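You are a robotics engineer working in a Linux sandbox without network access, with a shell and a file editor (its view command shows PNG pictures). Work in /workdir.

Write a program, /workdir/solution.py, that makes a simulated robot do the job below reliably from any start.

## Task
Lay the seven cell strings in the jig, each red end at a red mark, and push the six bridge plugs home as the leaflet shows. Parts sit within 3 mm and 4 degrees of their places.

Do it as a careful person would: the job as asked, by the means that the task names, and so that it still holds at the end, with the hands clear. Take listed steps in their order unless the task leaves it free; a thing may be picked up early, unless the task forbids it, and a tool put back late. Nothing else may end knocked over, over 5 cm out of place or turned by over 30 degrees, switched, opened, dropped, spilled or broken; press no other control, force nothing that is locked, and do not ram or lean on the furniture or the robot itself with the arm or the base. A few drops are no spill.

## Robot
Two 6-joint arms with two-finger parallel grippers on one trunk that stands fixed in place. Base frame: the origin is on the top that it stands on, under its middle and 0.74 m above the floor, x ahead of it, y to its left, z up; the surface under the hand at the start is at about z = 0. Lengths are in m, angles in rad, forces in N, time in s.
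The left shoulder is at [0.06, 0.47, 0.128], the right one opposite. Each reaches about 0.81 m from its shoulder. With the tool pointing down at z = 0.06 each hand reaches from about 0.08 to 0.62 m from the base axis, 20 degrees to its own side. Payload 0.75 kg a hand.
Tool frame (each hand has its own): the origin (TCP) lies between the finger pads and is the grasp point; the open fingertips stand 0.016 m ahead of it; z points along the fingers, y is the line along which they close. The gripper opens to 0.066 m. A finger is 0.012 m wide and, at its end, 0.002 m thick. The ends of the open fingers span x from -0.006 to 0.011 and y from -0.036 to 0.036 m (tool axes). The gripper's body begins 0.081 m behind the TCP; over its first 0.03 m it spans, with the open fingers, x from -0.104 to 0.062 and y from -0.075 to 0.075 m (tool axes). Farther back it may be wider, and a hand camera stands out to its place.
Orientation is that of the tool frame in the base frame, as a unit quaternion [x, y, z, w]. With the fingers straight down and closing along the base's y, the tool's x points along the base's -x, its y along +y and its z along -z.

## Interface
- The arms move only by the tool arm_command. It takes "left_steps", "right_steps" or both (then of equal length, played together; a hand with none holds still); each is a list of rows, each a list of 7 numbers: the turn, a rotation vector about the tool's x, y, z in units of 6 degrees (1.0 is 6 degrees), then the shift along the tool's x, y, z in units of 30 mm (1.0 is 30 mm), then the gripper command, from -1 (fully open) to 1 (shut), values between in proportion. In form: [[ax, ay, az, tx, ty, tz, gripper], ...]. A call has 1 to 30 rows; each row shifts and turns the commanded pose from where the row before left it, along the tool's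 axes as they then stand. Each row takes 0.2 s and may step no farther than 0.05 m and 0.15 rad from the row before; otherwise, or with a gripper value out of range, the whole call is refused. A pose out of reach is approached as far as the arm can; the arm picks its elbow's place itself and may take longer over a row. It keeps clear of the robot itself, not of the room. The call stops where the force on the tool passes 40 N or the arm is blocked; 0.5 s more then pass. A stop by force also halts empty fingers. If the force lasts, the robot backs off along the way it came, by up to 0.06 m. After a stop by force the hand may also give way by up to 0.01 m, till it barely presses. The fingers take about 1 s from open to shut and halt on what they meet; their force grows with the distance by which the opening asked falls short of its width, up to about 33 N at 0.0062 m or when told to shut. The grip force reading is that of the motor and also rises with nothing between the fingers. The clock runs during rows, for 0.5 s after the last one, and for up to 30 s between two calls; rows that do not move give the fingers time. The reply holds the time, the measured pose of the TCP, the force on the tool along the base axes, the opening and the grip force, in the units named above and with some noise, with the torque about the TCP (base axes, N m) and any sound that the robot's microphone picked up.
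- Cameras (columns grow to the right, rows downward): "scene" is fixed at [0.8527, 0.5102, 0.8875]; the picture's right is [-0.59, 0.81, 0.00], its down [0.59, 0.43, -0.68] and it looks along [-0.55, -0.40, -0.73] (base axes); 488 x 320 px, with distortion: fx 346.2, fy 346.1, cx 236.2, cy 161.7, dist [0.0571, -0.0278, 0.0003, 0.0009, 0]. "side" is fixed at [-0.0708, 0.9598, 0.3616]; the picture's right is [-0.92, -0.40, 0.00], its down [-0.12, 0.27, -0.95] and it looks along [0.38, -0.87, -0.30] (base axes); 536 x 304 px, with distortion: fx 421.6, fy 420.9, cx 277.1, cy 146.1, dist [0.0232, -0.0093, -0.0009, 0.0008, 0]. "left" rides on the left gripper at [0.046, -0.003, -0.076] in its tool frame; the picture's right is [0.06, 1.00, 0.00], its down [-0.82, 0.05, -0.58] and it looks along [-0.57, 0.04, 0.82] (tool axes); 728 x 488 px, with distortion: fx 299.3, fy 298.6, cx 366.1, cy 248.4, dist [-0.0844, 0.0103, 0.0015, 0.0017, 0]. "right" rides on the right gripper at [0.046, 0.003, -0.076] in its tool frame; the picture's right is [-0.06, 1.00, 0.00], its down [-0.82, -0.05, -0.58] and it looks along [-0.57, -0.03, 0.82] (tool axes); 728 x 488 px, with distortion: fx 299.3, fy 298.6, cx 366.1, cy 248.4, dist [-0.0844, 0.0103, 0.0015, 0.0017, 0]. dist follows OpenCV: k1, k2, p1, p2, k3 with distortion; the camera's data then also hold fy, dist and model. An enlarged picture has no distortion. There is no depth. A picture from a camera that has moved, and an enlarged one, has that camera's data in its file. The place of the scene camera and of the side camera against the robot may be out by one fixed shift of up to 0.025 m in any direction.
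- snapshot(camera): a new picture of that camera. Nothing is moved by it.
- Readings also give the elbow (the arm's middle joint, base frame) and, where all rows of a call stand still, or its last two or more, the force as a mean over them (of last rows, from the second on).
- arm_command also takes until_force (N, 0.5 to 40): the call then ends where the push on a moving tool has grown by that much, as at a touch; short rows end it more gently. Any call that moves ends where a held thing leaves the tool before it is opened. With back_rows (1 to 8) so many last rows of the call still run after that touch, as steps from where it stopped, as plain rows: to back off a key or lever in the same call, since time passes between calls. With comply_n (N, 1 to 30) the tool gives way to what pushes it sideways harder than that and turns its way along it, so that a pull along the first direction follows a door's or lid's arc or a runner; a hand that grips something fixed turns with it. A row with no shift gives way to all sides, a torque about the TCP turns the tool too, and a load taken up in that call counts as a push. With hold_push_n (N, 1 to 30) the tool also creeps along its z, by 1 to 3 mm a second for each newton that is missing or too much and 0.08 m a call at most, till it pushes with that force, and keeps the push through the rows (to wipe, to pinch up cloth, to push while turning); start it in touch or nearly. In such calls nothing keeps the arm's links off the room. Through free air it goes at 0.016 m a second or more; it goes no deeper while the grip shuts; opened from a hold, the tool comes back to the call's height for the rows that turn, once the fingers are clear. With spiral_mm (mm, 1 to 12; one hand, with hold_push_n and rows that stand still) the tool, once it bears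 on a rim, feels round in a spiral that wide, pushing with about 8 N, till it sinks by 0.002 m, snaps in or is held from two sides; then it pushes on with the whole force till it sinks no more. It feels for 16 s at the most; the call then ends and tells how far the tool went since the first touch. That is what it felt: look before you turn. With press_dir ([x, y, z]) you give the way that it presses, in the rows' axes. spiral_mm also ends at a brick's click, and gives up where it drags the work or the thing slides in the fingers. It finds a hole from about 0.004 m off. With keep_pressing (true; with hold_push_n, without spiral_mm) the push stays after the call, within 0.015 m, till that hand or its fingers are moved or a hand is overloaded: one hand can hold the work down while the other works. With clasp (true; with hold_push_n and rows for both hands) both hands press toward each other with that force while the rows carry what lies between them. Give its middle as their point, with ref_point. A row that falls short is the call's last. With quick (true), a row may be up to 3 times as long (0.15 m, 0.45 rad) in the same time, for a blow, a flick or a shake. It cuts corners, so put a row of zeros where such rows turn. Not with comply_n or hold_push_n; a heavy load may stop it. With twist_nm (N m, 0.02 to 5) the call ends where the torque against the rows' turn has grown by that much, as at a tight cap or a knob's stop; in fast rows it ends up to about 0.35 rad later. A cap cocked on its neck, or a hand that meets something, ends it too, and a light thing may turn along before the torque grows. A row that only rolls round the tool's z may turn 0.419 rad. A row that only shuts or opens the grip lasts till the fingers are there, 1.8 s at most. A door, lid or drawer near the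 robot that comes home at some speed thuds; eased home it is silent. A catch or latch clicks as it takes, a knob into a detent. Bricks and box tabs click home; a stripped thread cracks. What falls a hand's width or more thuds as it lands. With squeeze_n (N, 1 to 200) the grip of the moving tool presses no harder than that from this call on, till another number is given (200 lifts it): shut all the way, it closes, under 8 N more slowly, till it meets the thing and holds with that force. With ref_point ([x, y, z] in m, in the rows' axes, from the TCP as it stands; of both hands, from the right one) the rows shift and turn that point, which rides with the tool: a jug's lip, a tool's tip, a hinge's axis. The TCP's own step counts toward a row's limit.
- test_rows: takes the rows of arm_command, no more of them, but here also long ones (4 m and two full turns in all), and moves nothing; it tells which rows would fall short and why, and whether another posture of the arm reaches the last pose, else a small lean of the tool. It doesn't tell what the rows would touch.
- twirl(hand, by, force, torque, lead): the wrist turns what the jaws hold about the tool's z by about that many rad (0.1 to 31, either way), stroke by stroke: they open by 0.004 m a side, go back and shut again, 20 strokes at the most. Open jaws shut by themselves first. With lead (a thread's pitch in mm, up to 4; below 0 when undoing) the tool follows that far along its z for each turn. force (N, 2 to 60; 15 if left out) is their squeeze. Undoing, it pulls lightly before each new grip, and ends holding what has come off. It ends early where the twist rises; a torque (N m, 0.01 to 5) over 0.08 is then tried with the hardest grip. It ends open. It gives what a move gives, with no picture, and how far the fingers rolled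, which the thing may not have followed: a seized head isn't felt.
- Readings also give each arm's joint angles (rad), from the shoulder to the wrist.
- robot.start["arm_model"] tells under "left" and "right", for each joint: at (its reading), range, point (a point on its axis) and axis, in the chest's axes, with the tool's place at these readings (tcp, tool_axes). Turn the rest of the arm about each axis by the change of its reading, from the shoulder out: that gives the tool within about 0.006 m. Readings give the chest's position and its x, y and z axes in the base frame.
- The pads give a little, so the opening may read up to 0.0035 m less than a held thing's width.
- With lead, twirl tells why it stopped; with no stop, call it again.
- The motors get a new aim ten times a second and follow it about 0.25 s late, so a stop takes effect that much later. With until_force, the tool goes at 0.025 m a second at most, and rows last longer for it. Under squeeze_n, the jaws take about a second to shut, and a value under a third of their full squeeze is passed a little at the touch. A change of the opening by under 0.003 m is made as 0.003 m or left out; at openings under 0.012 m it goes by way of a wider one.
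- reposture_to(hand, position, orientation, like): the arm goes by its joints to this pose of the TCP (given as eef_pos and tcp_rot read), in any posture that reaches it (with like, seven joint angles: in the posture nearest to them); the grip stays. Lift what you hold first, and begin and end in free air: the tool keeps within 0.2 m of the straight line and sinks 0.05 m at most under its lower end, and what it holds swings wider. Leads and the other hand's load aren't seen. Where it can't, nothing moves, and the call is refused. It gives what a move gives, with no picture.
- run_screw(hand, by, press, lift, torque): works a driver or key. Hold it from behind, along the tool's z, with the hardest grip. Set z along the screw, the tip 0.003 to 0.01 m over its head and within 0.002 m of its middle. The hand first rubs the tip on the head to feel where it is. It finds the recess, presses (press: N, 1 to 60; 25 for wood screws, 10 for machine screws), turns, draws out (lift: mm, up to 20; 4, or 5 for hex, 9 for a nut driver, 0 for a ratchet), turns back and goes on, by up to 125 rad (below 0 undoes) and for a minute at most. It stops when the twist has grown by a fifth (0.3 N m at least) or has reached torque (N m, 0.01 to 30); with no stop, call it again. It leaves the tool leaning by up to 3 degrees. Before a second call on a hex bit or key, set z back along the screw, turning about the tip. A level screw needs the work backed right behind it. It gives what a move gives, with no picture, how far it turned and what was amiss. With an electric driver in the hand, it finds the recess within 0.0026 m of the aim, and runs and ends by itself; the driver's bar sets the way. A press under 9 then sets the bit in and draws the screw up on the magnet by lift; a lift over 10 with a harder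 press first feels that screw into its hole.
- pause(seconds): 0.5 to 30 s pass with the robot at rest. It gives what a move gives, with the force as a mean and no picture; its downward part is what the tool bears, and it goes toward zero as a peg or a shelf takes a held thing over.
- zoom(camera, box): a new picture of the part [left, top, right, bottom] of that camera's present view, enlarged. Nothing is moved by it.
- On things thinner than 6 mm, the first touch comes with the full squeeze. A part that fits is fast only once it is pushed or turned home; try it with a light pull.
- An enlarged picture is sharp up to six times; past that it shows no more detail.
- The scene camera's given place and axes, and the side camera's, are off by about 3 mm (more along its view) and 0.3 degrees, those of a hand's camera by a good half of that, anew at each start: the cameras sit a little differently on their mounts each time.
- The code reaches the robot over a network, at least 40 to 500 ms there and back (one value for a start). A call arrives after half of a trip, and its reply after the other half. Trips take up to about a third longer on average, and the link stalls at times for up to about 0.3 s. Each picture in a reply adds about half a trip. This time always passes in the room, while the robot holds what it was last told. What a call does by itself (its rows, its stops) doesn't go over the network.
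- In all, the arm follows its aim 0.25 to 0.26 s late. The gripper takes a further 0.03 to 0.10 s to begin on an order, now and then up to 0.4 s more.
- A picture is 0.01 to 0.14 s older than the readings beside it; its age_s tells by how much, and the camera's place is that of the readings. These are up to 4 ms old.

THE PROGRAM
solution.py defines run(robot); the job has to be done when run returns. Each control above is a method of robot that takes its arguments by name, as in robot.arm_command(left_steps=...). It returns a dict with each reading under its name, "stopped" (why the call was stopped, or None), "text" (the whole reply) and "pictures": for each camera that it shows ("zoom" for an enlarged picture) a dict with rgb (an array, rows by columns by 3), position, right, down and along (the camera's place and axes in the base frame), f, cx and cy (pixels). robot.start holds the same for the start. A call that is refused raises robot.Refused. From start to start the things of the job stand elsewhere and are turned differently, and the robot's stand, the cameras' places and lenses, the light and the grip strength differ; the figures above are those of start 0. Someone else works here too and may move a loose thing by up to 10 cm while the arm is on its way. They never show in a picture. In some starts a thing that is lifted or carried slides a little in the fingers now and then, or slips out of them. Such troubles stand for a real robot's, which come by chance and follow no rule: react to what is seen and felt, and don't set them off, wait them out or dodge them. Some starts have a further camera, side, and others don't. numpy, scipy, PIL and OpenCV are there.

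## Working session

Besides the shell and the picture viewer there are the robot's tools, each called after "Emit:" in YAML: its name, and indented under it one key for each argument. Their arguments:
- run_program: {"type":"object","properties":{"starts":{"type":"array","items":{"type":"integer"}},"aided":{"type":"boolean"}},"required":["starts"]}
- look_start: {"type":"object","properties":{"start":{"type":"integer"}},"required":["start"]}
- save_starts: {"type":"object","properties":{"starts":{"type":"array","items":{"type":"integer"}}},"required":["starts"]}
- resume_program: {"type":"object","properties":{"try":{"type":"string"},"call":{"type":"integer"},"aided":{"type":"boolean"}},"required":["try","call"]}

Start 0 reads:
time: 0.0
left_eef_pos: [0.3387, 0.0991, 0.236]
left_tcp_rot: [0.003, 1.0, 0.009, -0.007]
left_force: [0.3, -0.4, -0.3]
left_ft_torque: [-0.03, 0.0, 0.0]
left_grip_width: 0.066
left_grip_force: 0.0
left_joint angles: [0.927, 0.408, 0.0, 0.976, 0.0, 1.782, 0.92]
left_elbow: [0.164, 0.3309, 0.38]
right_eef_pos: [0.3155, -0.1588, 0.2598]
right_tcp_rot: [-0.004, 1.0, -0.007, -0.007]
right_force: [0.0, 0.6, 0.1]
right_ft_torque: [-0.01, 0.05, 0.01]
right_grip_width: 0.066
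right_grip_force: 0.0
right_joint angles: [0.883, 0.173, 0.0, 1.244, 0.002, 1.745, 0.874]
right_elbow: [0.1301, -0.3851, 0.413]
chest position: [-0.0001, 0.0, 0.1282]
chest axes: [[1.0, -0.0002, 0.0], [0.0002, 1.0, 0.0], [0.0, 0.0, 1.0]]
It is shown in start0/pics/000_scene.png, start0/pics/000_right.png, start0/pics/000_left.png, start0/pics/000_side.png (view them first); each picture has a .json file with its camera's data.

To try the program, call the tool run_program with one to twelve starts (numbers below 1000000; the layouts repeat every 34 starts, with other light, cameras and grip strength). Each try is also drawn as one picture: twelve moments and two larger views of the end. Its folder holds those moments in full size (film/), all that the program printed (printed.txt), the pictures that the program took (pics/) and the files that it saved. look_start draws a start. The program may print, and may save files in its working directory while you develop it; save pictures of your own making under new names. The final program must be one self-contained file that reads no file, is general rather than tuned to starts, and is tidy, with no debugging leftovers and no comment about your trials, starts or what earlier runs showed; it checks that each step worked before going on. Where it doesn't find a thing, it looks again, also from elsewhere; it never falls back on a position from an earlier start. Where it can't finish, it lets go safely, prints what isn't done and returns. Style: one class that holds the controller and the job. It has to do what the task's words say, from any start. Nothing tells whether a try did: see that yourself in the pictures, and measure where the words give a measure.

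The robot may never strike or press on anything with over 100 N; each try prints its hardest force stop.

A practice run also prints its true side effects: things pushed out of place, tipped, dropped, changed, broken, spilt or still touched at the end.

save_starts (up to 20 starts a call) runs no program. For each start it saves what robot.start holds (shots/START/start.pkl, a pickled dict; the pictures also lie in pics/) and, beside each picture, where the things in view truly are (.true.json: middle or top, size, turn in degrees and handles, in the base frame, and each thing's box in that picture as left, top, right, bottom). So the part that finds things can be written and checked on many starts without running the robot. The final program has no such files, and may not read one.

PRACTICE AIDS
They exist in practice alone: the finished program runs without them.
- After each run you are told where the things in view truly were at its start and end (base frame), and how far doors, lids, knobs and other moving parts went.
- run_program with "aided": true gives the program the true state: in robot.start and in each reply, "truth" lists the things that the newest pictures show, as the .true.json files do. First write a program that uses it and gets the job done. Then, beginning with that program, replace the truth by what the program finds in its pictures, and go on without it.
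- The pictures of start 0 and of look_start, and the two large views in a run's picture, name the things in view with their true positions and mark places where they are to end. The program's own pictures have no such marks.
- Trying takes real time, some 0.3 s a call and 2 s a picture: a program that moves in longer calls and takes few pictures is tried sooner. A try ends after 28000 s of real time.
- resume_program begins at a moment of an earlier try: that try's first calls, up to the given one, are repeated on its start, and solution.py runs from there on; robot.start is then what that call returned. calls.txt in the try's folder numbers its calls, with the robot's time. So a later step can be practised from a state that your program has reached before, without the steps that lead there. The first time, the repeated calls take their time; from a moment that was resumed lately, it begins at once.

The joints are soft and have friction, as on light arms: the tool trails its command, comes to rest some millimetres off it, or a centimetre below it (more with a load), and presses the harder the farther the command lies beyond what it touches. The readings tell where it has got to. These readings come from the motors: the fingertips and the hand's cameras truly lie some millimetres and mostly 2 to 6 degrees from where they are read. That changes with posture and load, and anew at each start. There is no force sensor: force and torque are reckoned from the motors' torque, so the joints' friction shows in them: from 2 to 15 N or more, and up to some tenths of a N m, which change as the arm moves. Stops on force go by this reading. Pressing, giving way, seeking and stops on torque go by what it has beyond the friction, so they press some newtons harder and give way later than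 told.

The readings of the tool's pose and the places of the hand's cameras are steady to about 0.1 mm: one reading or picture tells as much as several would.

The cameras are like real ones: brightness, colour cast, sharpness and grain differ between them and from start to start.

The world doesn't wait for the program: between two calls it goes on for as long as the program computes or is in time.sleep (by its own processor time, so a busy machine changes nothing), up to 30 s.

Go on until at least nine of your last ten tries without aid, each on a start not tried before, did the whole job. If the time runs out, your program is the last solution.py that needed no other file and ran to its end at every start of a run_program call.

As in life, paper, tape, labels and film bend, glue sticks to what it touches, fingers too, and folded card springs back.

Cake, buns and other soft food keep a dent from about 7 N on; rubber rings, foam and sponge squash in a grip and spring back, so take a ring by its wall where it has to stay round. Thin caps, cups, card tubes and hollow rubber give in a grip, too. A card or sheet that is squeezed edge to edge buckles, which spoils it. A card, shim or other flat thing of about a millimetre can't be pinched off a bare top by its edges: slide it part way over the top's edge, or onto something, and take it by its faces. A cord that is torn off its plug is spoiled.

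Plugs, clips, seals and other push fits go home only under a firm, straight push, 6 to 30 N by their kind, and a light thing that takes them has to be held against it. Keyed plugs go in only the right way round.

```bash
cd /workdir; ls -laR . | head -50; cat start0/pics/*.json; nproc; free -g; python3 -c "import cv2, scipy, numpy; print(cv2.__version__, scipy.__version__, numpy.__version__)"
```

```text
.:
total 16
drwxr-xr-x  4 agent agent 4096 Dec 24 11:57 .
drwxr-xr-x 22 root  root  4096 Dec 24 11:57 ..
drwxr-xr-x  2 agent agent 4096 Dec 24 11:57 pics
drwxr-xr-x  3 agent agent 4096 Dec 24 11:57 start0

./pics:
total 8
drwxr-xr-x 2 agent agent 4096 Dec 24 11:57 .
drwxr-xr-x 4 agent agent 4096 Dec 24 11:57 ..

./start0:
total 12
drwxr-xr-x 3 agent agent 4096 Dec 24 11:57 .
drwxr-xr-x 4 agent agent 4096 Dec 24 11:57 ..
drwxr-xr-x 2 agent agent 4096 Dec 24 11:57 pics

./start0/pics:
total 1564
drwxr-xr-x 2 agent agent   4096 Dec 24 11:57 .
drwxr-xr-x 3 agent agent   4096 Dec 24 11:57 ..
-rw-r--r-- 1 agent agent    273 Jan  1  1970 000_left.json
-rw-r--r-- 1 agent agent 559748 Jan  1  1970 000_left.png
-rw-r--r-- 1 agent agent    277 Jan  1  1970 000_right.json
-rw-r--r-- 1 agent agent 472889 Jan  1  1970 000_right.png
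-rw-r--r-- 1 agent agent    276 Jan  1  1970 000_scene.json
-rw-r--r-- 1 agent agent 270655 Jan  1  1970 000_scene.png
-rw-r--r-- 1 agent agent    279 Jan  1  1970 000_side.json
-rw-r--r-- 1 agent agent 264209 Jan  1  1970 000_side.png
{"position": [0.2935, 0.096, 0.3125], "right": [-0.0531, 0.9984, 0.0173], "down": [0.8237, 0.034, 0.566], "along": [0.5645, 0.0443, -0.8242], "f": 299.3, "cx": 366.1, "cy": 248.4, "fy": 298.6, "dist": [-0.0844, 0.0103, 0.0015, 0.0017, 0], "model": "radial", "age_s": 0.026}{"position": [0.2697, -0.1547, 0.3377], "right": [0.0531, 0.9985, -0.0155], "down": [0.8238, -0.035, 0.5658], "along": [0.5644, -0.0429, -0.8244], "f": 299.3, "cx": 366.1, "cy": 248.4, "fy": 298.6, "dist": [-0.0844, 0.0103, 0.0015, 0.0017, 0], "model": "radial", "age_s": 0.04}{"position": [0.8527, 0.5102, 0.8875], "right": [-0.5896, 0.8077, 0.0], "down": [0.5886, 0.4297, -0.6848], "along": [-0.5531, -0.4037, -0.7288], "f": 346.2, "cx": 236.2, "cy": 161.7, "fy": 346.1, "dist": [0.0571, -0.0278, 0.0003, 0.0009, 0], "model": "radial", "age_s": 0.037}{"position": [-0.0708, 0.9598, 0.3616], "right": [-0.9157, -0.4019, 0.0], "down": [-0.1202, 0.2739, -0.9542], "along": [0.3835, -0.8737, -0.2992], "f": 421.6, "cx": 277.1, "cy": 146.1, "fy": 420.9, "dist": [0.0232, -0.0093, -0.0009, 0.0008, 0], "model": "radial", "age_s": 0.051}2
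               total        used        free      shared  buff/cache   available
Mem:               3           0           3           0           0           3
Swap:              0           0           0
4.12.0 1.16.1 2.3.5
```

View /workdir/start0/pics/000_scene.png

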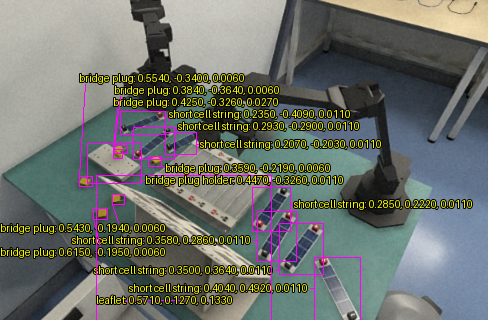

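View /workdir/start0/pics/000_right.png

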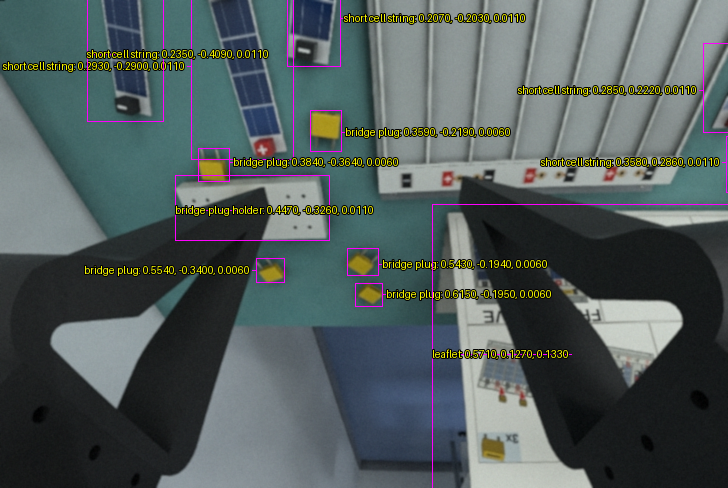

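View /workdir/start0/pics/000_left.png

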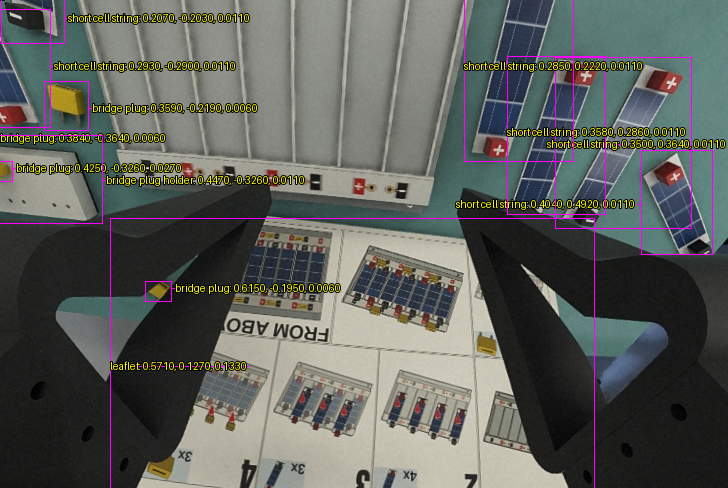

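View /workdir/start0/pics/000_side.png

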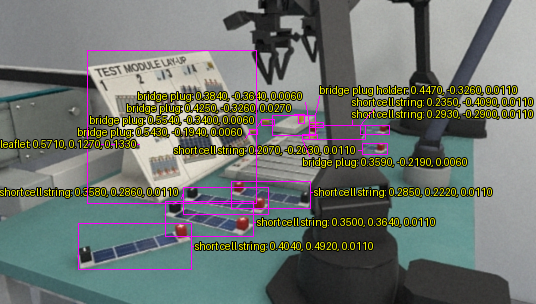

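Emit:
save_starts:
  starts: [0,1,2,3,4,5,6,7,8,9,10,11,12,13,14,15,16,17,18,19]

```text
shots/0: start.pkl, pics/000_scene.true.json, pics/000_right.true.json, pics/000_left.true.json, pics/000_side.true.json
shots/1: start.pkl, pics/000_scene.true.json, pics/000_right.true.json, pics/000_left.true.json, pics/000_side.true.json
shots/2: start.pkl, pics/000_scene.true.json, pics/000_right.true.json, pics/000_left.true.json, pics/000_side.true.json
shots/3: start.pkl, pics/000_scene.true.json, pics/000_right.true.json, pics/000_left.true.json, pics/000_side.true.json
shots/4: start.pkl, pics/000_scene.true.json, pics/000_right.true.json, pics/000_left.true.json, pics/000_side.true.json
shots/5: start.pkl, pics/000_scene.true.json, pics/000_right.true.json, pics/000_left.true.json, pics/000_side.true.json
shots/6: start.pkl, pics/000_scene.true.json, pics/000_right.true.json, pics/000_left.true.json, pics/000_side.true.json
shots/7: start.pkl, pics/000_scene.true.json, pics/000_right.true.json, pics/000_left.true.json, pics/000_side.true.json
shots/8: start.pkl, pics/000_scene.true.json, pics/000_right.true.json, pics/000_left.true.json, pics/000_side.true.json
shots/9: start.pkl, pics/000_scene.true.json, pics/000_right.true.json, pics/000_left.true.json, pics/000_side.true.json
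shots/10: start.pkl, pics/000_scene.true.json, pics/000_right.true.json, pics/000_left.true.json, pics/000_side.true.json
shots/11: start.pkl, pics/000_scene.true.json, pics/000_right.true.json, pics/000_left.true.json, pics/000_side.true.json
shots/12: start.pkl, pics/000_scene.true.json, pics/000_right.true.json, pics/000_left.true.json, pics/000_side.true.json
shots/13: start.pkl, pics/000_scene.true.json, pics/000_right.true.json, pics/000_left.true.json, pics/000_side.true.json
shots/14: start.pkl, pics/000_scene.true.json, pics/000_right.true.json, pics/000_left.true.json, pics/000_side.true.json
shots/15: start.pkl, pics/000_scene.true.json, pics/000_right.true.json, pics/000_left.true.json, pics/000_side.true.json
shots/16: start.pkl, pics/000_scene.true.json, pics/000_right.true.json, pics/000_left.true.json, pics/000_side.true.json
shots/17: start.pkl, pics/000_scene.true.json, pics/000_right.true.json, pics/000_left.true.json, pics/000_side.true.json
shots/18: start.pkl, pics/000_scene.true.json, pics/000_right.true.json, pics/000_left.true.json, pics/000_side.true.json
shots/19: start.pkl, pics/000_scene.true.json, pics/000_right.true.json, pics/000_left.true.json, pics/000_side.true.json
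```

```bash
cd /workdir; ls shots/0 shots/0/pics; cat shots/0/pics/000_scene.true.json; echo; python3 -c "
import pickle
d=pickle.load(open('shots/0/start.pkl','rb'))
for k,v in d.items():
    if k=='pictures':
        for c,p in v.items(): print(c,{a:(b if a!='rgb' else b.shape) for a,b in p.items()})
    else: print(k,repr(v))
"
```

```text
shots/0:
pics
start.pkl

shots/0/pics:
000_left.json
000_left.png
000_left.true.json
000_right.json
000_right.png
000_right.true.json
000_scene.json
000_scene.png
000_scene.true.json
000_side.json
000_side.png
000_side.true.json
{"time_s": 0.0, "things": [{"name": "short cell string", "centre": [0.404, 0.492, 0.011], "size": [0.04, 0.17, 0.021], "yaw": 143.0, "tilt": 0, "foot_top_z": [0.0, 0.021], "box": [314, 257, 360, 324]}, {"name": "short cell string", "centre": [0.35, 0.364, 0.011], "size": [0.04, 0.17, 0.021], "yaw": 88.0, "tilt": 0, "foot_top_z": [0.0, 0.021], "box": [279, 223, 323, 274]}, {"name": "short cell string", "centre": [0.358, 0.286, 0.011], "size": [0.04, 0.17, 0.021], "yaw": 94.0, "tilt": 0, "foot_top_z": [0.0, 0.021], "box": [257, 211, 296, 261]}, {"name": "short cell string", "centre": [0.285, 0.222, 0.011], "size": [0.04, 0.17, 0.021], "yaw": -88.0, "tilt": 0, "foot_top_z": [0.0, 0.021], "box": [252, 187, 290, 231]}, {"name": "short cell string", "centre": [0.207, -0.203, 0.011], "size": [0.04, 0.17, 0.021], "yaw": 74.0, "tilt": 0, "foot_top_z": [0.0, 0.021], "box": [165, 132, 196, 154]}, {"name": "short cell string", "centre": [0.293, -0.29, 0.011], "size": [0.04, 0.17, 0.021], "yaw": -89.0, "tilt": 0, "foot_top_z": [0.0, 0.021], "box": [133, 127, 174, 159]}, {"name": "short cell string", "centre": [0.235, -0.409, 0.011], "size": [0.04, 0.17, 0.021], "yaw": 70.0, "tilt": 0, "foot_top_z": [0.0, 0.021], "box":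 [120, 111, 165, 134]}, {"name": "bridge plug", "centre": [0.359, -0.219, 0.006], "size": [0.03, 0.012, 0.039], "yaw": -102.0, "tilt": 90, "foot_top_z": [0.0, 0.012], "box": [148, 156, 161, 166]}, {"name": "bridge plug", "centre": [0.543, -0.194, 0.006], "size": [0.03, 0.012, 0.039], "yaw": 47.0, "tilt": 90, "foot_top_z": [0.0, 0.012], "box": [112, 194, 124, 204]}, {"name": "bridge plug", "centre": [0.425, -0.326, 0.027], "size": [0.03, 0.012, 0.039], "yaw": -91.0, "tilt": 0, "foot_top_z": [0.007, 0.046], "box": [113, 149, 122, 158]}, {"name": "bridge plug", "centre": [0.615, -0.195, 0.006], "size": [0.03, 0.012, 0.039], "yaw": -132.0, "tilt": 90, "foot_top_z": [0.0, 0.012], "box": [93, 208, 107, 219]}, {"name": "bridge plug", "centre": [0.384, -0.364, 0.006], "size": [0.03, 0.012, 0.039], "yaw": 81.0, "tilt": 90, "foot_top_z": [0.0, 0.012], "box": [114, 145, 127, 153]}, {"name": "bridge plug", "centre": [0.554, -0.34, 0.006], "size": [0.03, 0.012, 0.039], "yaw": 109.0, "tilt": 90, "foot_top_z": [0.0, 0.012], "box": [79, 176, 92, 186]}, {"name": "leaflet", "centre": [0.571, 0.127, 0.133], "size": [0.42, 0.193, 0.265], "yaw": -91.0, "tilt": 0, "foot_top_z": [0.0, 0.265], "box": [96, 175, 271, 327]}, {"name": "bridge plug holder", "centre": [0.447, -0.326, 0.011], "size": [0.18, 0.08, 0.022], "yaw": -91.0, "tilt": 0, "foot_top_z": [0.0, 0.022], "box": [87, 143, 141, 183]}]}
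stopped None
text 'time: 0.0\nleft_eef_pos: [0.3387, 0.0991, 0.236]\nleft_tcp_rot: [0.003, 1.0, 0.009, -0.007]\nleft_force: [0.3, -0.4, -0.3]\nleft_ft_torque: [-0.03, 0.0, 0.0]\nleft_grip_width: 0.066\nleft_grip_force: 0.0\nleft_joint angles: [0.927, 0.408, 0.0, 0.976, 0.0, 1.782, 0.92]\nleft_elbow: [0.164, 0.3309, 0.38]\nright_eef_pos: [0.3155, -0.1588, 0.2598]\nright_tcp_rot: [-0.004, 1.0, -0.007, -0.007]\nright_force: [0.0, 0.6, 0.1]\nright_ft_torque: [-0.01, 0.05, 0.01]\nright_grip_width: 0.066\nright_grip_force: 0.0\nright_joint angles: [0.883, 0.173, 0.0, 1.244, 0.002, 1.745, 0.874]\nright_elbow: [0.1301, -0.3851, 0.413]\nchest position: [-0.0001, 0.0, 0.1282]\nchest axes: [[1.0, -0.0002, 0.0], [0.0002, 1.0, 0.0], [0.0, 0.0, 1.0]]'
time 0.0
left_eef_pos [0.3387, 0.0991, 0.236]
left_tcp_rot [0.003, 1.0, 0.009, -0.007]
left_force [0.3, -0.4, -0.3]
left_ft_torque [-0.03, 0.0, 0.0]
left_grip_width 0.066
left_grip_force 0.0
left_joint angles [0.927, 0.408, 0.0, 0.976, 0.0, 1.782, 0.92]
left_elbow [0.164, 0.3309, 0.38]
right_eef_pos [0.3155, -0.1588, 0.2598]
right_tcp_rot [-0.004, 1.0, -0.007, -0.007]
right_force [0.0, 0.6, 0.1]
right_ft_torque [-0.01, 0.05, 0.01]
right_grip_width 0.066
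right_grip_force 0.0
right_joint angles [0.883, 0.173, 0.0, 1.244, 0.002, 1.745, 0.874]
right_elbow [0.1301, -0.3851, 0.413]
chest position [-0.0001, 0.0, 0.1282]
chest axes [[1.0, -0.0002, 0.0], [0.0002, 1.0, 0.0], [0.0, 0.0, 1.0]]
scene {'position': array([0.8527, 0.5102, 0.8875]), 'right': array([-0.5896,  0.8077,  0.    ]), 'down': array([ 0.5886,  0.4297, -0.6848]), 'along': array([-0.5531, -0.4037, -0.7288]), 'f': 346.2, 'cx': 236.2, 'cy': 161.7, 'fy': 346.1, 'dist': array([ 0.0571, -0.0278,  0.0003,  0.0009,  0.    ]), 'model': 'radial', 'age_s': 0.037, 'rgb': (320, 488, 3)}
right {'position': array([ 0.2697, -0.1547,  0.3377]), 'right': array([ 0.0531,  0.9985, -0.0155]), 'down': array([ 0.8238, -0.035 ,  0.5658]), 'along': array([ 0.5644, -0.0429, -0.8244]), 'f': 299.3, 'cx': 366.1, 'cy': 248.4, 'fy': 298.6, 'dist': array([-0.0844,  0.0103,  0.0015,  0.0017,  0.    ]), 'model': 'radial', 'age_s': 0.04, 'rgb': (488, 728, 3)}
left {'position': array([0.2935, 0.096 , 0.3125]), 'right': array([-0.0531,  0.9984,  0.0173]), 'down': array([0.8237, 0.034 , 0.566 ]), 'along': array([ 0.5645,  0.0443, -0.8242]), 'f': 299.3, 'cx': 366.1, 'cy': 248.4, 'fy': 298.6, 'dist': array([-0.0844,  0.0103,  0.0015,  0.0017,  0.    ]), 'model': 'radial', 'age_s': 0.026, 'rgb': (488, 728, 3)}
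side {'position': array([-0.0708,  0.9598,  0.3616]), 'right': array([-0.9157, -0.4019,  0.    ]), 'down': array([-0.1202,  0.2739, -0.9542]), 'along': array([ 0.3835, -0.8737, -0.2992]), 'f': 421.6, 'cx': 277.1, 'cy': 146.1, 'fy': 420.9, 'dist': array([ 0.0232, -0.0093, -0.0009,  0.0008,  0.    ]), 'model': 'radial', 'age_s': 0.051, 'rgb': (304, 536, 3)}
arm_model {'left': {'at': [0.92625, 0.40788, 0.0, 0.97494, 0.00052, 1.78181, 0.91926], 'range': [[-3.05433, 3.05433], [-1.81514, 1.22173], [0.0, 0.0], [0.03491, 3.10669], [-3.05433, 3.05433], [-1.8326, 2.19911], [-3.05433, 3.05433]], 'point': [[0.06, 0.47, -0.048], [0.06, 0.47, 0.0], [0.06, 0.47, 0.0], [0.1643, 0.3312, 0.2518], [0.2824, 0.1742, 0.2892], [0.3414, 0.0956, 0.3079], [0.3399, 0.0975, 0.2032]], 'axis': [[0.0, 0.0, -1.0], [0.7993, 0.6009, 0.0], [0.0, 0.0, 0.0], [0.7993, 0.6009, 0.0], [-0.5903, 0.7852, -0.1869], [0.7994, 0.6008, -0.0005], [0.0143, -0.0181, 0.9997]], 'slides': [False, False, False, False, False, False, False], 'tcp': [0.3387, 0.0992, 0.1082], 'tool_axes': [[-0.9999, 0.006, 0.0136], [0.0063, 0.9998, 0.018], [-0.0135, 0.0181, -0.9997]]}, 'right': {'at': [0.88261, 0.17244, 0.0, 1.24372, 0.00244, 1.74481, 0.87511], 'range': [[-3.05433, 3.05433], [-1.81514, 1.22173], [0.0, 0.0], [0.03491, 3.10669], [-3.05433, 3.05433], [-1.8326, 2.19911], [-3.05433, 3.05433]], 'point': [[0.06, -0.47, -0.048], [0.06, -0.47, 0.0], [0.06, -0.47, 0.0], [0.1299, -0.3849, 0.2854], [0.2555, -0.2323, 0.3162], [0.3182, -0.156, 0.3316], [0.3167, -0.1574, 0.2269]], 'axis': [[0.0, 0.0, 1.0], [-0.7724, 0.6352, 0.0], [0.0, 0.0, 0.0], [-0.7724, 0.6352, 0.0], [0.6276, 0.7631, 0.1542], [-0.7726, 0.6349, 0.0025], [-0.0141, -0.0133, -0.9998]], 'slides': [False, False, False, False, False, False, False], 'tcp': [0.3155, -0.1587, 0.1319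], 'tool_axes': [[-0.9999, -0.0069, 0.0134], [-0.0071, 0.9999, -0.0132], [-0.0133, -0.0133, -0.9998]]}}
```

Emit:
save_starts:
  starts: [20,21,22,23,24,25,26,27,28,29,30,31,32,33]

```text
shots/20: start.pkl, pics/000_scene.true.json, pics/000_right.true.json, pics/000_left.true.json, pics/000_side.true.json
shots/21: start.pkl, pics/000_scene.true.json, pics/000_right.true.json, pics/000_left.true.json, pics/000_side.true.json
shots/22: start.pkl, pics/000_scene.true.json, pics/000_right.true.json, pics/000_left.true.json, pics/000_side.true.json
shots/23: start.pkl, pics/000_scene.true.json, pics/000_right.true.json, pics/000_left.true.json, pics/000_side.true.json
shots/24: start.pkl, pics/000_scene.true.json, pics/000_right.true.json, pics/000_left.true.json, pics/000_side.true.json
shots/25: start.pkl, pics/000_scene.true.json, pics/000_right.true.json, pics/000_left.true.json, pics/000_side.true.json
shots/26: start.pkl, pics/000_scene.true.json, pics/000_right.true.json, pics/000_left.true.json, pics/000_side.true.json
shots/27: start.pkl, pics/000_scene.true.json, pics/000_right.true.json, pics/000_left.true.json, pics/000_side.true.json
shots/28: start.pkl, pics/000_scene.true.json, pics/000_right.true.json, pics/000_left.true.json, pics/000_side.true.json
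shots/29: start.pkl, pics/000_scene.true.json, pics/000_right.true.json, pics/000_left.true.json, pics/000_side.true.json
shots/30: start.pkl, pics/000_scene.true.json, pics/000_right.true.json, pics/000_left.true.json, pics/000_side.true.json
shots/31: start.pkl, pics/000_scene.true.json, pics/000_right.true.json, pics/000_left.true.json, pics/000_side.true.json
shots/32: start.pkl, pics/000_scene.true.json, pics/000_right.true.json, pics/000_left.true.json, pics/000_side.true.json
shots/33: start.pkl, pics/000_scene.true.json, pics/000_right.true.json, pics/000_left.true.json, pics/000_side.true.json
```

```bash
cd /workdir; mkdir -p v; cat > mont.py <<'E'
import sys, cv2, numpy as np
def mont(files, out, cols=2, scale=1.0):
    ims=[cv2.imread(f) if isinstance(f,str) else f for f in files]
    ims=[cv2.resize(i,None,fx=scale,fy=scale,interpolation=cv2.INTER_CUBIC if scale>1 else cv2.INTER_AREA) for i in ims]
    h=max(i.shape[0] for i in ims); w=max(i.shape[1] for i in ims)
    rows=(len(ims)+cols-1)//cols
    M=np.zeros((rows*h,cols*w,3),np.uint8)
    for k,i in enumerate(ims):
        M[(k//cols)*h:(k//cols)*h+i.shape[0],(k%cols)*w:(k%cols)*w+i.shape[1]]=i
    cv2.imwrite(out,M)
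if __name__=='__main__':
    mont(sys.argv[4:],sys.argv[1],int(sys.argv[2]),float(sys.argv[3]))
E
python3 mont.py v/a.png 3 1.3 shots/{0,1,2,3,4,5,6,7,8}/pics/000_scene.png
python3 mont.py v/b.png 2 1.0 shots/{0,1,2}/pics/000_{right,left}.png
python3 - <<'E'
import json,glob
for s in range(34):
    th={}
    for c in ['scene','left','right','side']:
        try: d=json.load(open(f'/workdir/shots/{s}/pics/000_{c}.true.json'))
        except: continue
        for t in d['things']: th[(t['name'],tuple(t['centre']))]=t
    import collections
    print(s, dict(collections.Counter(k[0] for k in th)), [ (t['centre'],t['yaw']) for k,t in th.items() if k[0] in('leaflet','bridge plug holder')], 'standing',sum(1 for k,t in th.items() if k[0]=='bridge plug' and t['tilt']==0))
E
```

```text
0 {'short cell string': 7, 'bridge plug': 6, 'leaflet': 1, 'bridge plug holder': 1} [([0.571, 0.127, 0.133], -91.0), ([0.447, -0.326, 0.011], -91.0)] standing 1
1 {'short cell string': 7, 'bridge plug': 6, 'leaflet': 1, 'bridge plug holder': 1} [([0.57, 0.183, 0.133], -89.0), ([0.445, -0.339, 0.011], -89.0)] standing 3
2 {'short cell string': 7, 'bridge plug': 6, 'leaflet': 1, 'bridge plug holder': 1} [([0.57, 0.115, 0.133], -87.0), ([0.45, -0.363, 0.011], -90.0)] standing 2
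3 {'short cell string': 7, 'bridge plug': 6, 'leaflet': 1, 'bridge plug holder': 1} [([0.632, 0.153, 0.133], -90.0), ([0.5, -0.313, 0.011], -90.0)] standing 2
4 {'short cell string': 7, 'bridge plug': 6, 'bridge plug holder': 1, 'leaflet': 1} [([0.5, -0.363, 0.011], -90.0), ([0.631, 0.138, 0.133], -92.0)] standing 1
5 {'short cell string': 7, 'bridge plug': 6, 'leaflet': 1, 'bridge plug holder': 1} [([0.637, 0.072, 0.133], -90.0), ([0.502, -0.394, 0.011], -91.0)] standing 2
6 {'short cell string': 7, 'bridge plug': 6, 'bridge plug holder': 1, 'leaflet': 1} [([0.5, -0.363, 0.011], -90.0), ([0.625, 0.066, 0.133], -90.0)] standing 1
7 {'short cell string': 7, 'bridge plug': 6, 'bridge plug holder': 1, 'leaflet': 1} [([0.489, -0.295, 0.011], -89.0), ([0.612, 0.15, 0.133], -84.0)] standing 2
8 {'short cell string': 7, 'bridge plug': 6, 'bridge plug holder': 1, 'leaflet': 1} [([0.5, -0.363, 0.011], -90.0), ([0.62, 0.024, 0.133], -87.0)] standing 1
9 {'short cell string': 7, 'bridge plug': 6, 'leaflet': 1, 'bridge plug holder': 1} [([0.629, 0.104, 0.133], -90.0), ([0.5, -0.363, 0.011], -90.0)] standing 2
10 {'short cell string': 7, 'bridge plug': 6, 'leaflet': 1, 'bridge plug holder': 1} [([0.567, 0.193, 0.133], -87.0), ([0.45, -0.313, 0.011], -90.0)] standing 2
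11 {'short cell string': 7, 'bridge plug': 6, 'leaflet': 1, 'bridge plug holder': 1} [([0.575, 0.095, 0.133], -93.0), ([0.45, -0.313, 0.011], -90.0)] standing 1
12 {'short cell string': 7, 'bridge plug': 6, 'leaflet': 1, 'bridge plug holder': 1} [([0.63, 0.09, 0.133], -92.0), ([0.5, -0.363, 0.011], -90.0)] standing 2
13 {'short cell string': 7, 'bridge plug': 6, 'leaflet': 1, 'bridge plug holder': 1} [([0.612, 0.136, 0.133], -91.0), ([0.5, -0.363, 0.011], -90.0)] standing 2
14 {'short cell string': 7, 'bridge plug': 6, 'leaflet': 1, 'bridge plug holder': 1} [([0.617, 0.069, 0.133], -86.0), ([0.489, -0.387, 0.011], -93.0)] standing 1
15 {'short cell string': 7, 'bridge plug': 6, 'leaflet': 1, 'bridge plug holder': 1} [([0.582, 0.061, 0.133], -90.0), ([0.45, -0.363, 0.011], -90.0)] standing 1
16 {'short cell string': 7, 'bridge plug': 6, 'leaflet': 1, 'bridge plug holder': 1} [([0.625, 0.037, 0.133], -88.0), ([0.499, -0.376, 0.011], -87.0)] standing 2
17 {'short cell string': 7, 'bridge plug': 6, 'bridge plug holder': 1, 'leaflet': 1} [([0.49, -0.382, 0.011], -89.0), ([0.634, 0.08, 0.133], -90.0)] standing 3
18 {'short cell string': 7, 'bridge plug': 6, 'leaflet': 1, 'bridge plug holder': 1} [([0.618, 0.069, 0.133], -92.0), ([0.5, -0.363, 0.011], -90.0)] standing 1
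19 {'short cell string': 7, 'bridge plug': 6, 'leaflet': 1, 'bridge plug holder': 1} [([0.637, 0.072, 0.133], -90.0), ([0.496, -0.346, 0.011], -88.0)] standing 2
20 {'short cell string': 7, 'bridge plug': 6, 'bridge plug holder': 1, 'leaflet': 1} [([0.5, -0.363, 0.011], -90.0), ([0.616, 0.075, 0.133], -89.0)] standing 2
21 {'short cell string': 7, 'bridge plug': 6, 'bridge plug holder': 1, 'leaflet': 1} [([0.45, -0.313, 0.011], -90.0), ([0.572, 0.217, 0.133], -88.0)] standing 2
22 {'short cell string': 7, 'bridge plug': 6, 'leaflet': 1, 'bridge plug holder': 1} [([0.582, 0.11, 0.133], -88.0), ([0.45, -0.313, 0.011], -90.0)] standing 1
23 {'short cell string': 7, 'bridge plug': 6, 'bridge plug holder': 1, 'leaflet': 1} [([0.5, -0.363, 0.011], -90.0), ([0.61, 0.101, 0.133], -87.0)] standing 1
24 {'short cell string': 7, 'bridge plug': 6, 'bridge plug holder': 1, 'leaflet': 1} [([0.45, -0.313, 0.011], -90.0), ([0.568, 0.146, 0.133], -86.0)] standing 0
25 {'short cell string': 7, 'bridge plug': 6, 'bridge plug holder': 1, 'leaflet': 1} [([0.492, -0.381, 0.011], -85.0), ([0.623, 0.177, 0.133], -93.0)] standing 3
26 {'short cell string': 7, 'bridge plug': 6, 'leaflet': 1, 'bridge plug holder': 1} [([0.63, 0.105, 0.133], -89.0), ([0.49, -0.386, 0.011], -94.0)] standing 2
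27 {'short cell string': 7, 'bridge plug': 6, 'bridge plug holder': 1, 'leaflet': 1} [([0.451, -0.341, 0.011], -59.0), ([0.52, 0.041, 0.133], -85.0)] standing 4
28 {'short cell string': 7, 'bridge plug': 6, 'bridge plug holder': 1, 'leaflet': 1} [([0.45, -0.313, 0.011], -90.0), ([0.565, 0.11, 0.133], -88.0)] standing 1
29 {'short cell string': 7, 'bridge plug': 6, 'bridge plug holder': 1, 'leaflet': 1} [([0.5, -0.363, 0.011], -90.0), ([0.634, 0.063, 0.133], -91.0)] standing 2
30 {'short cell string': 7, 'bridge plug': 6, 'bridge plug holder': 1, 'leaflet': 1} [([0.45, -0.313, 0.011], -90.0), ([0.571, 0.086, 0.133], -85.0)] standing 2
31 {'short cell string': 7, 'bridge plug': 6, 'leaflet': 1, 'bridge plug holder': 1} [([0.632, 0.053, 0.133], -91.0), ([0.489, -0.355, 0.011], -88.0)] standing 2
32 {'short cell string': 7, 'bridge plug': 6, 'bridge plug holder': 1, 'leaflet': 1} [([0.5, -0.363, 0.011], -90.0), ([0.634, 0.046, 0.133], -90.0)] standing 3
33 {'short cell string': 7, 'bridge plug': 6, 'bridge plug holder': 1, 'leaflet': 1} [([0.5, -0.363, 0.011], -90.0), ([0.628, 0.032, 0.133], -90.0)] standing 1
```

View /workdir/v/a.png

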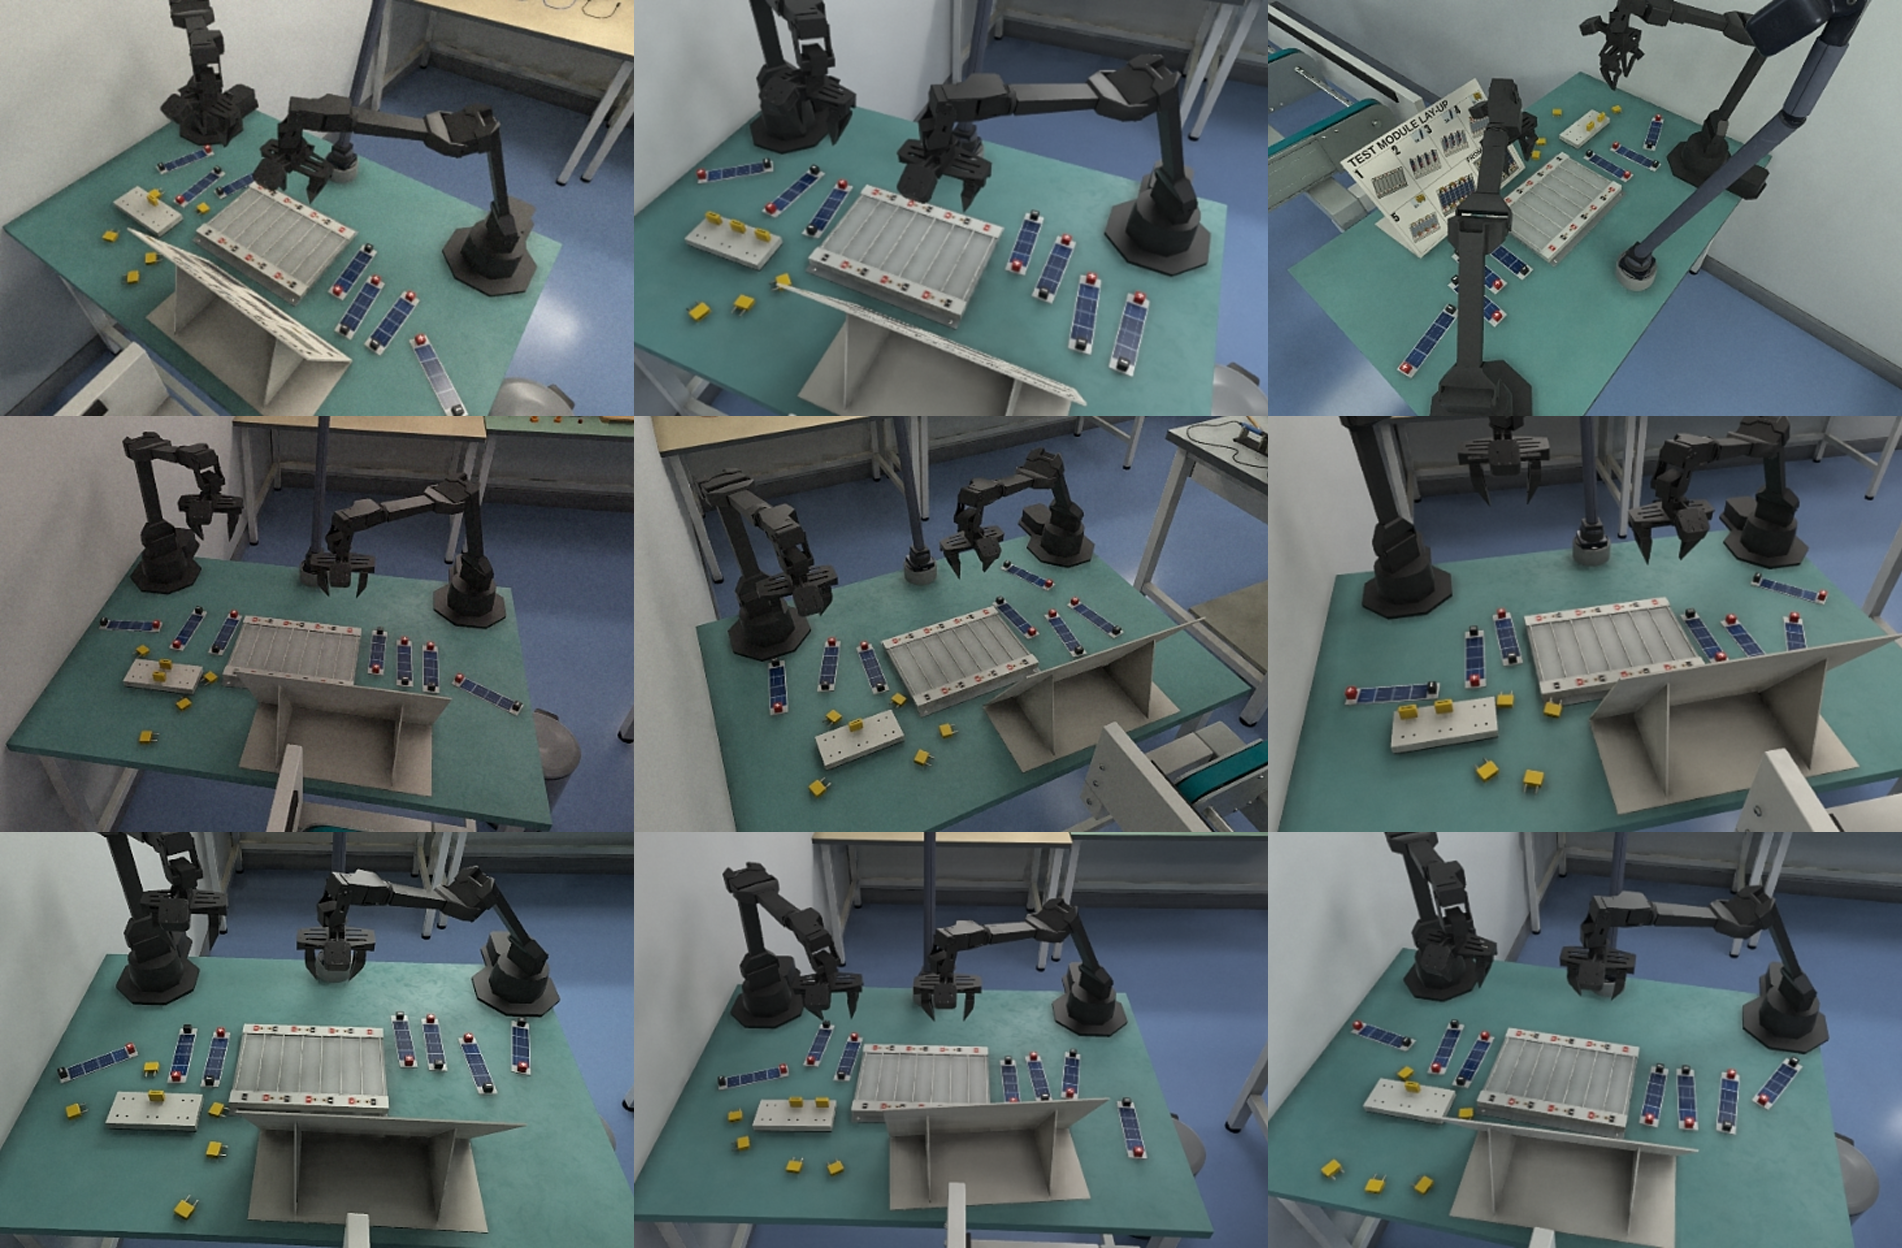

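View /workdir/v/b.png

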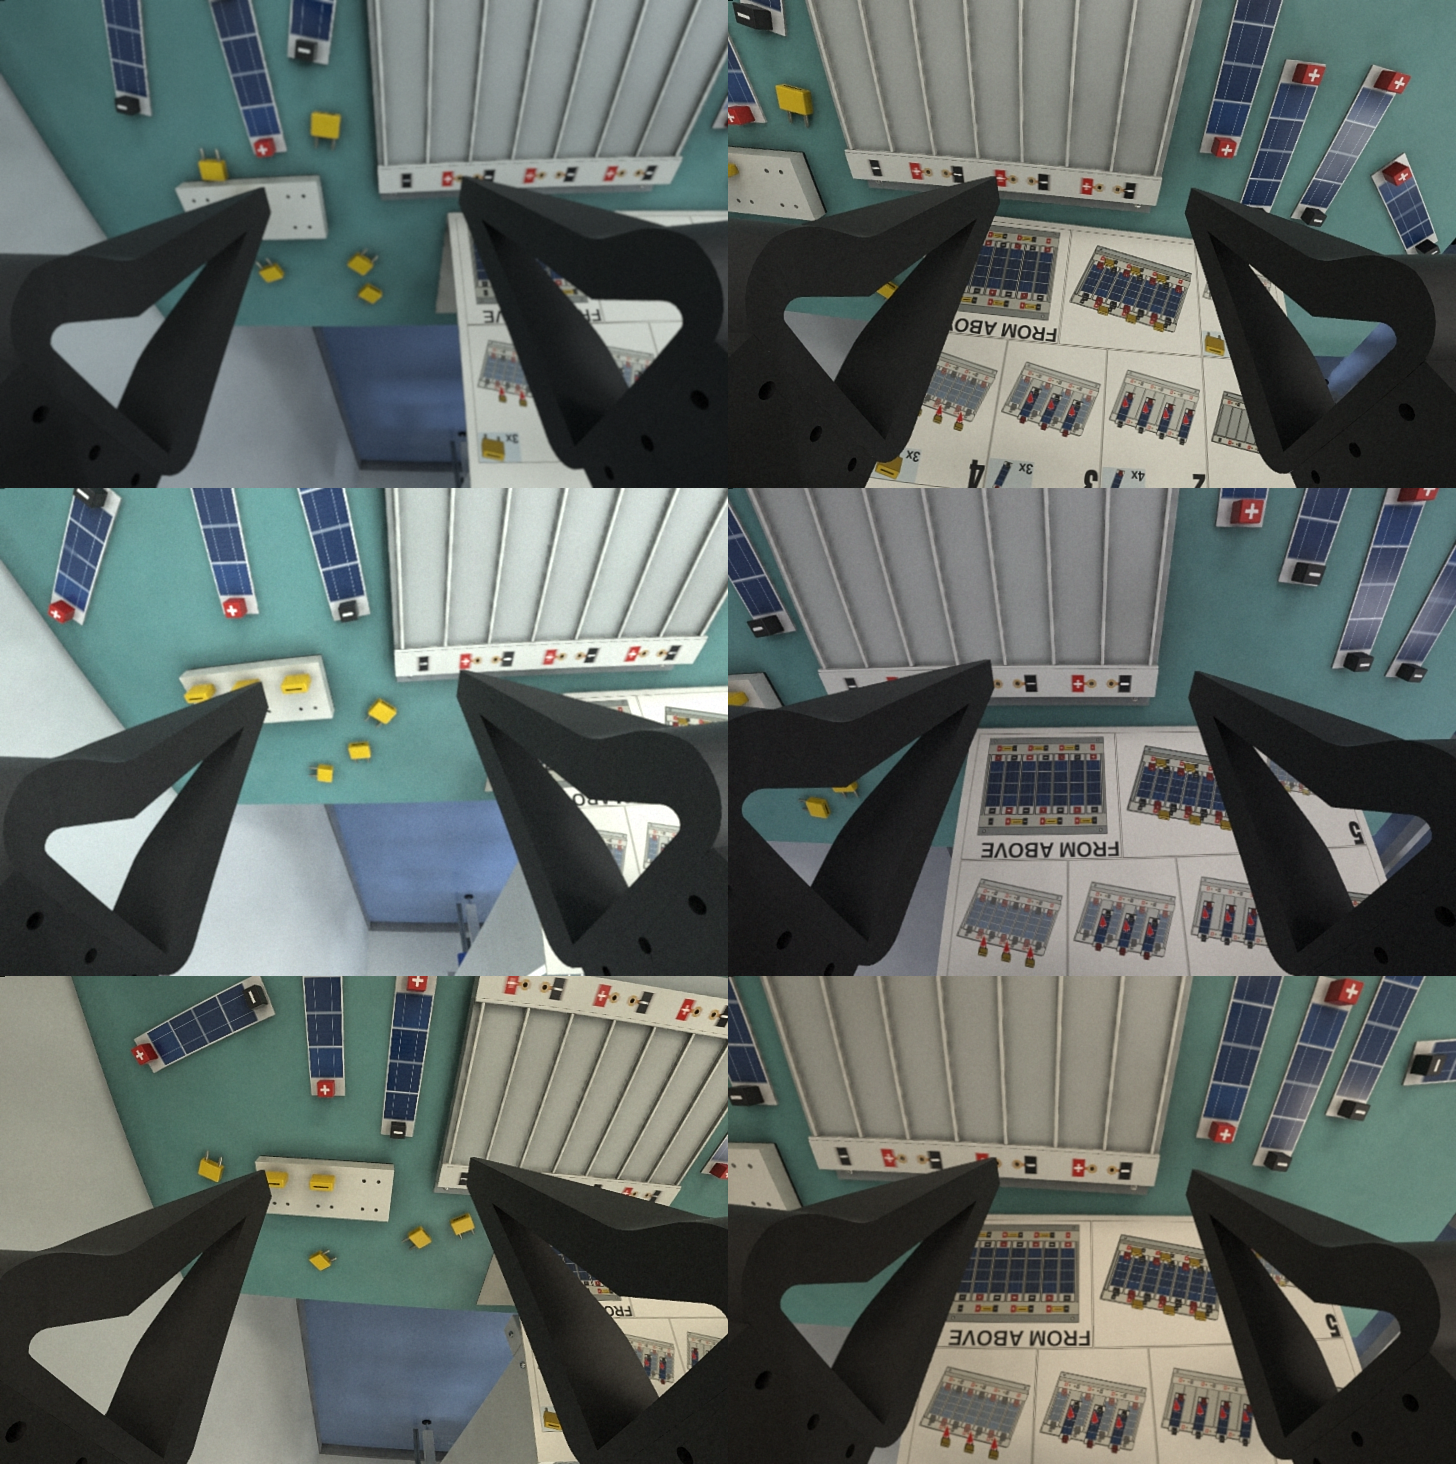

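```bash
cd /workdir; cat > solution.py <<'E'
import numpy as np, cv2, pickle
def run(robot):
    def z(cam, box, name):
        r=robot.zoom(camera=cam, box=box)
        p=r['pictures']['zoom']
        cv2.imwrite(name+'.png', p['rgb'][...,::-1])
        print(name, {k:(v if k!='rgb' else v.shape) for k,v in p.items()}, r['text'][:300], list(r.keys()))
    z('side',[80,45,260,205],'z_side')
    z('left',[200,220,560,488],'z_left')
    z('left',[300,150,450,220],'z_left_rail')
    z('right',[180,90,400,320],'z_right')
    z('right',[290,95,360,160],'z_plug')
    z('right',[230,110,300,170],'z_red')
    z('scene',[140,130,290,240],'z_scene')
    z('side',[70,215,200,275],'z_side_str')
    z('side',[215,130,340,200],'z_side_jig')
    print([m for m in dir(robot) if not m.startswith('_')])
E
```

```text
(no output)
```

Emit:
run_program:
  starts: [0]
  aided: true

```text
start 0: the program ran to its end; ended at 1 s after 9 calls; force stops 0; side effects: none; picture: runs/003_start0/film.png
truly, at the start (base frame, m): short cell string middle [0.404, 0.492, 0.011], turned 143.0 degrees; short cell string middle [0.35, 0.364, 0.011], turned 88.0 degrees; short cell string middle [0.358, 0.286, 0.011], turned 94.0 degrees; short cell string middle [0.285, 0.222, 0.011], turned -88.0 degrees; short cell string middle [0.207, -0.203, 0.011], turned 74.0 degrees; short cell string middle [0.293, -0.29, 0.011], turned -89.0 degrees; short cell string middle [0.235, -0.409, 0.011], turned 70.0 degrees; bridge plug middle [0.359, -0.219, 0.006], turned -102.0 degrees; bridge plug middle [0.543, -0.194, 0.006], turned 47.0 degrees; bridge plug middle [0.425, -0.326, 0.027], turned -91.0 degrees; bridge plug middle [0.615, -0.195, 0.006], turned -132.0 degrees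; bridge plug middle [0.384, -0.364, 0.006], turned 81.0 degrees; bridge plug middle [0.554, -0.34, 0.006], turned 109.0 degrees; leaflet middle [0.571, 0.127, 0.133], turned -91.0 degrees; bridge plug holder middle [0.447, -0.326, 0.011], turned -91.0 degrees
truly, at the end (base frame, m): short cell string middle [0.404, 0.492, 0.011], turned 143.0 degrees; short cell string middle [0.35, 0.364, 0.011], turned 88.0 degrees; short cell string middle [0.358, 0.286, 0.011], turned 94.0 degrees; short cell string middle [0.285, 0.222, 0.011], turned -88.0 degrees; short cell string middle [0.207, -0.203, 0.011], turned 74.0 degrees; short cell string middle [0.293, -0.29, 0.011], turned -89.0 degrees; short cell string middle [0.235, -0.409, 0.011], turned 70.0 degrees; bridge plug middle [0.359, -0.219, 0.006], turned -102.0 degrees; bridge plug middle [0.543, -0.194, 0.006], turned 47.0 degrees; bridge plug middle [0.425, -0.326, 0.027], turned -91.0 degrees; bridge plug middle [0.615, -0.195, 0.006], turned -132.0 degrees; bridge plug middle [0.384, -0.364, 0.006], turned 81.0 degrees; bridge plug middle [0.554, -0.34, 0.006], turned 109.0 degrees; leaflet middle [0.571, 0.127, 0.133], turned -91.0 degrees; bridge plug holder middle [0.447, -0.326, 0.011], turned -91.0 degrees
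t has an f, cx and cy of its own', 'truth', 'pictures']
z_right {'position': array([ 0.2693, -0.1546,  0.3378]), 'right': array([ 0.0524,  0.9985, -0.0157]), 'down': array([ 0.8256, -0.0345,  0.5632]), 'along': array([ 0.5618, -0.0425, -0.8262]), 'f': 594.9, 'cx': 527.1, 'cy': 337.1, 'age_s': 0.043, 'rgb': (485, 728, 3)} 1.99 times; it has an f, cx and cy of its own ['stopped', 'text', '1.99 times; it has an f, cx and cy of its own', 'truth', 'pictures']
z_plug {'position': array([ 0.2693, -0.1546,  0.3378]), 'right': array([ 0.0525,  0.9985, -0.0156]), 'down': array([ 0.8256, -0.0345,  0.5631]), 'along': array([ 0.5617, -0.0425, -0.8262]), 'f': 2094.8, 'cx': 660.8, 'cy': 1111.2, 'age_s': 0.047, 'rgb': (485, 728, 3)} 7.00 times; it has an f, cx and cy of its own ['stopped', 'text', '7.00 times; it has an f, cx and cy of its own', 'truth', 'pictures']
z_red {'position': array([ 0.2693, -0.1546,  0.3378]), 'right': array([ 0.0525,  0.9985, -0.0156]), 'down': array([ 0.8256, -0.0345,  0.5632]), 'along': array([ 0.5617, -0.0425, -0.8262]), 'f': 2232.5, 'cx': 1143.1, 'cy': 1078.9, 'age_s': 0.05, 'rgb': (485, 728, 3)} 7.46 times; it has an f, cx and cy of its own ['stopped', 'text', '7.46 times; it has an f, cx and cy of its own', 'truth', 'pictures']
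z_scene {'position': array([0.8527, 0.5102, 0.8875]), 'right': array([-0.5896,  0.8077,  0.    ]), 'down': array([ 0.5886,  0.4297, -0.6848]), 'along': array([-0.5531, -0.4037, -0.7288]), 'f': 1012.5, 'cx': 305.5, 'cy': 92.5, 'age_s': 0.04, 'rgb': (321, 488, 3)} 2.92 times; it has an f, cx and cy of its own ['stopped', 'text', '2.92 times; it has an f, cx and cy of its own', 'truth', 'pictures']
z_side_str {'position': array([-0.0708,  0.9598,  0.3616]), 'right': array([-0.9157, -0.4019,  0.    ]), 'down': array([-0.1202,  0.2739, -0.9542]), 'along': array([ 0.3835, -0.8737, -0.2992]), 'f': 1747.3, 'cx': 854.9, 'cy': -256.7, 'age_s': 0.051, 'rgb': (306, 536, 3)} 4.14 times; it has an f, cx and cy of its own ['stopped', 'text', '4.14 times; it has an f, cx and cy of its own', 'truth', 'pictures']
z_side_jig {'position': array([-0.0708,  0.9598,  0.3616]), 'right': array([-0.9157, -0.4019,  0.    ]), 'down': array([-0.1202,  0.2739, -0.9542]), 'along': array([ 0.3835, -0.8737, -0.2992]), 'f': 1808.8, 'cx': 266.3, 'cy': 71.9, 'age_s': 0.024, 'rgb': (306, 536, 3)} 4.29 times; it has an f, cx and cy of its own ['stopped', 'text', '4.29 times; it has an f, cx and cy of its own', 'truth', 'pictures']
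['Refused', 'start']
```

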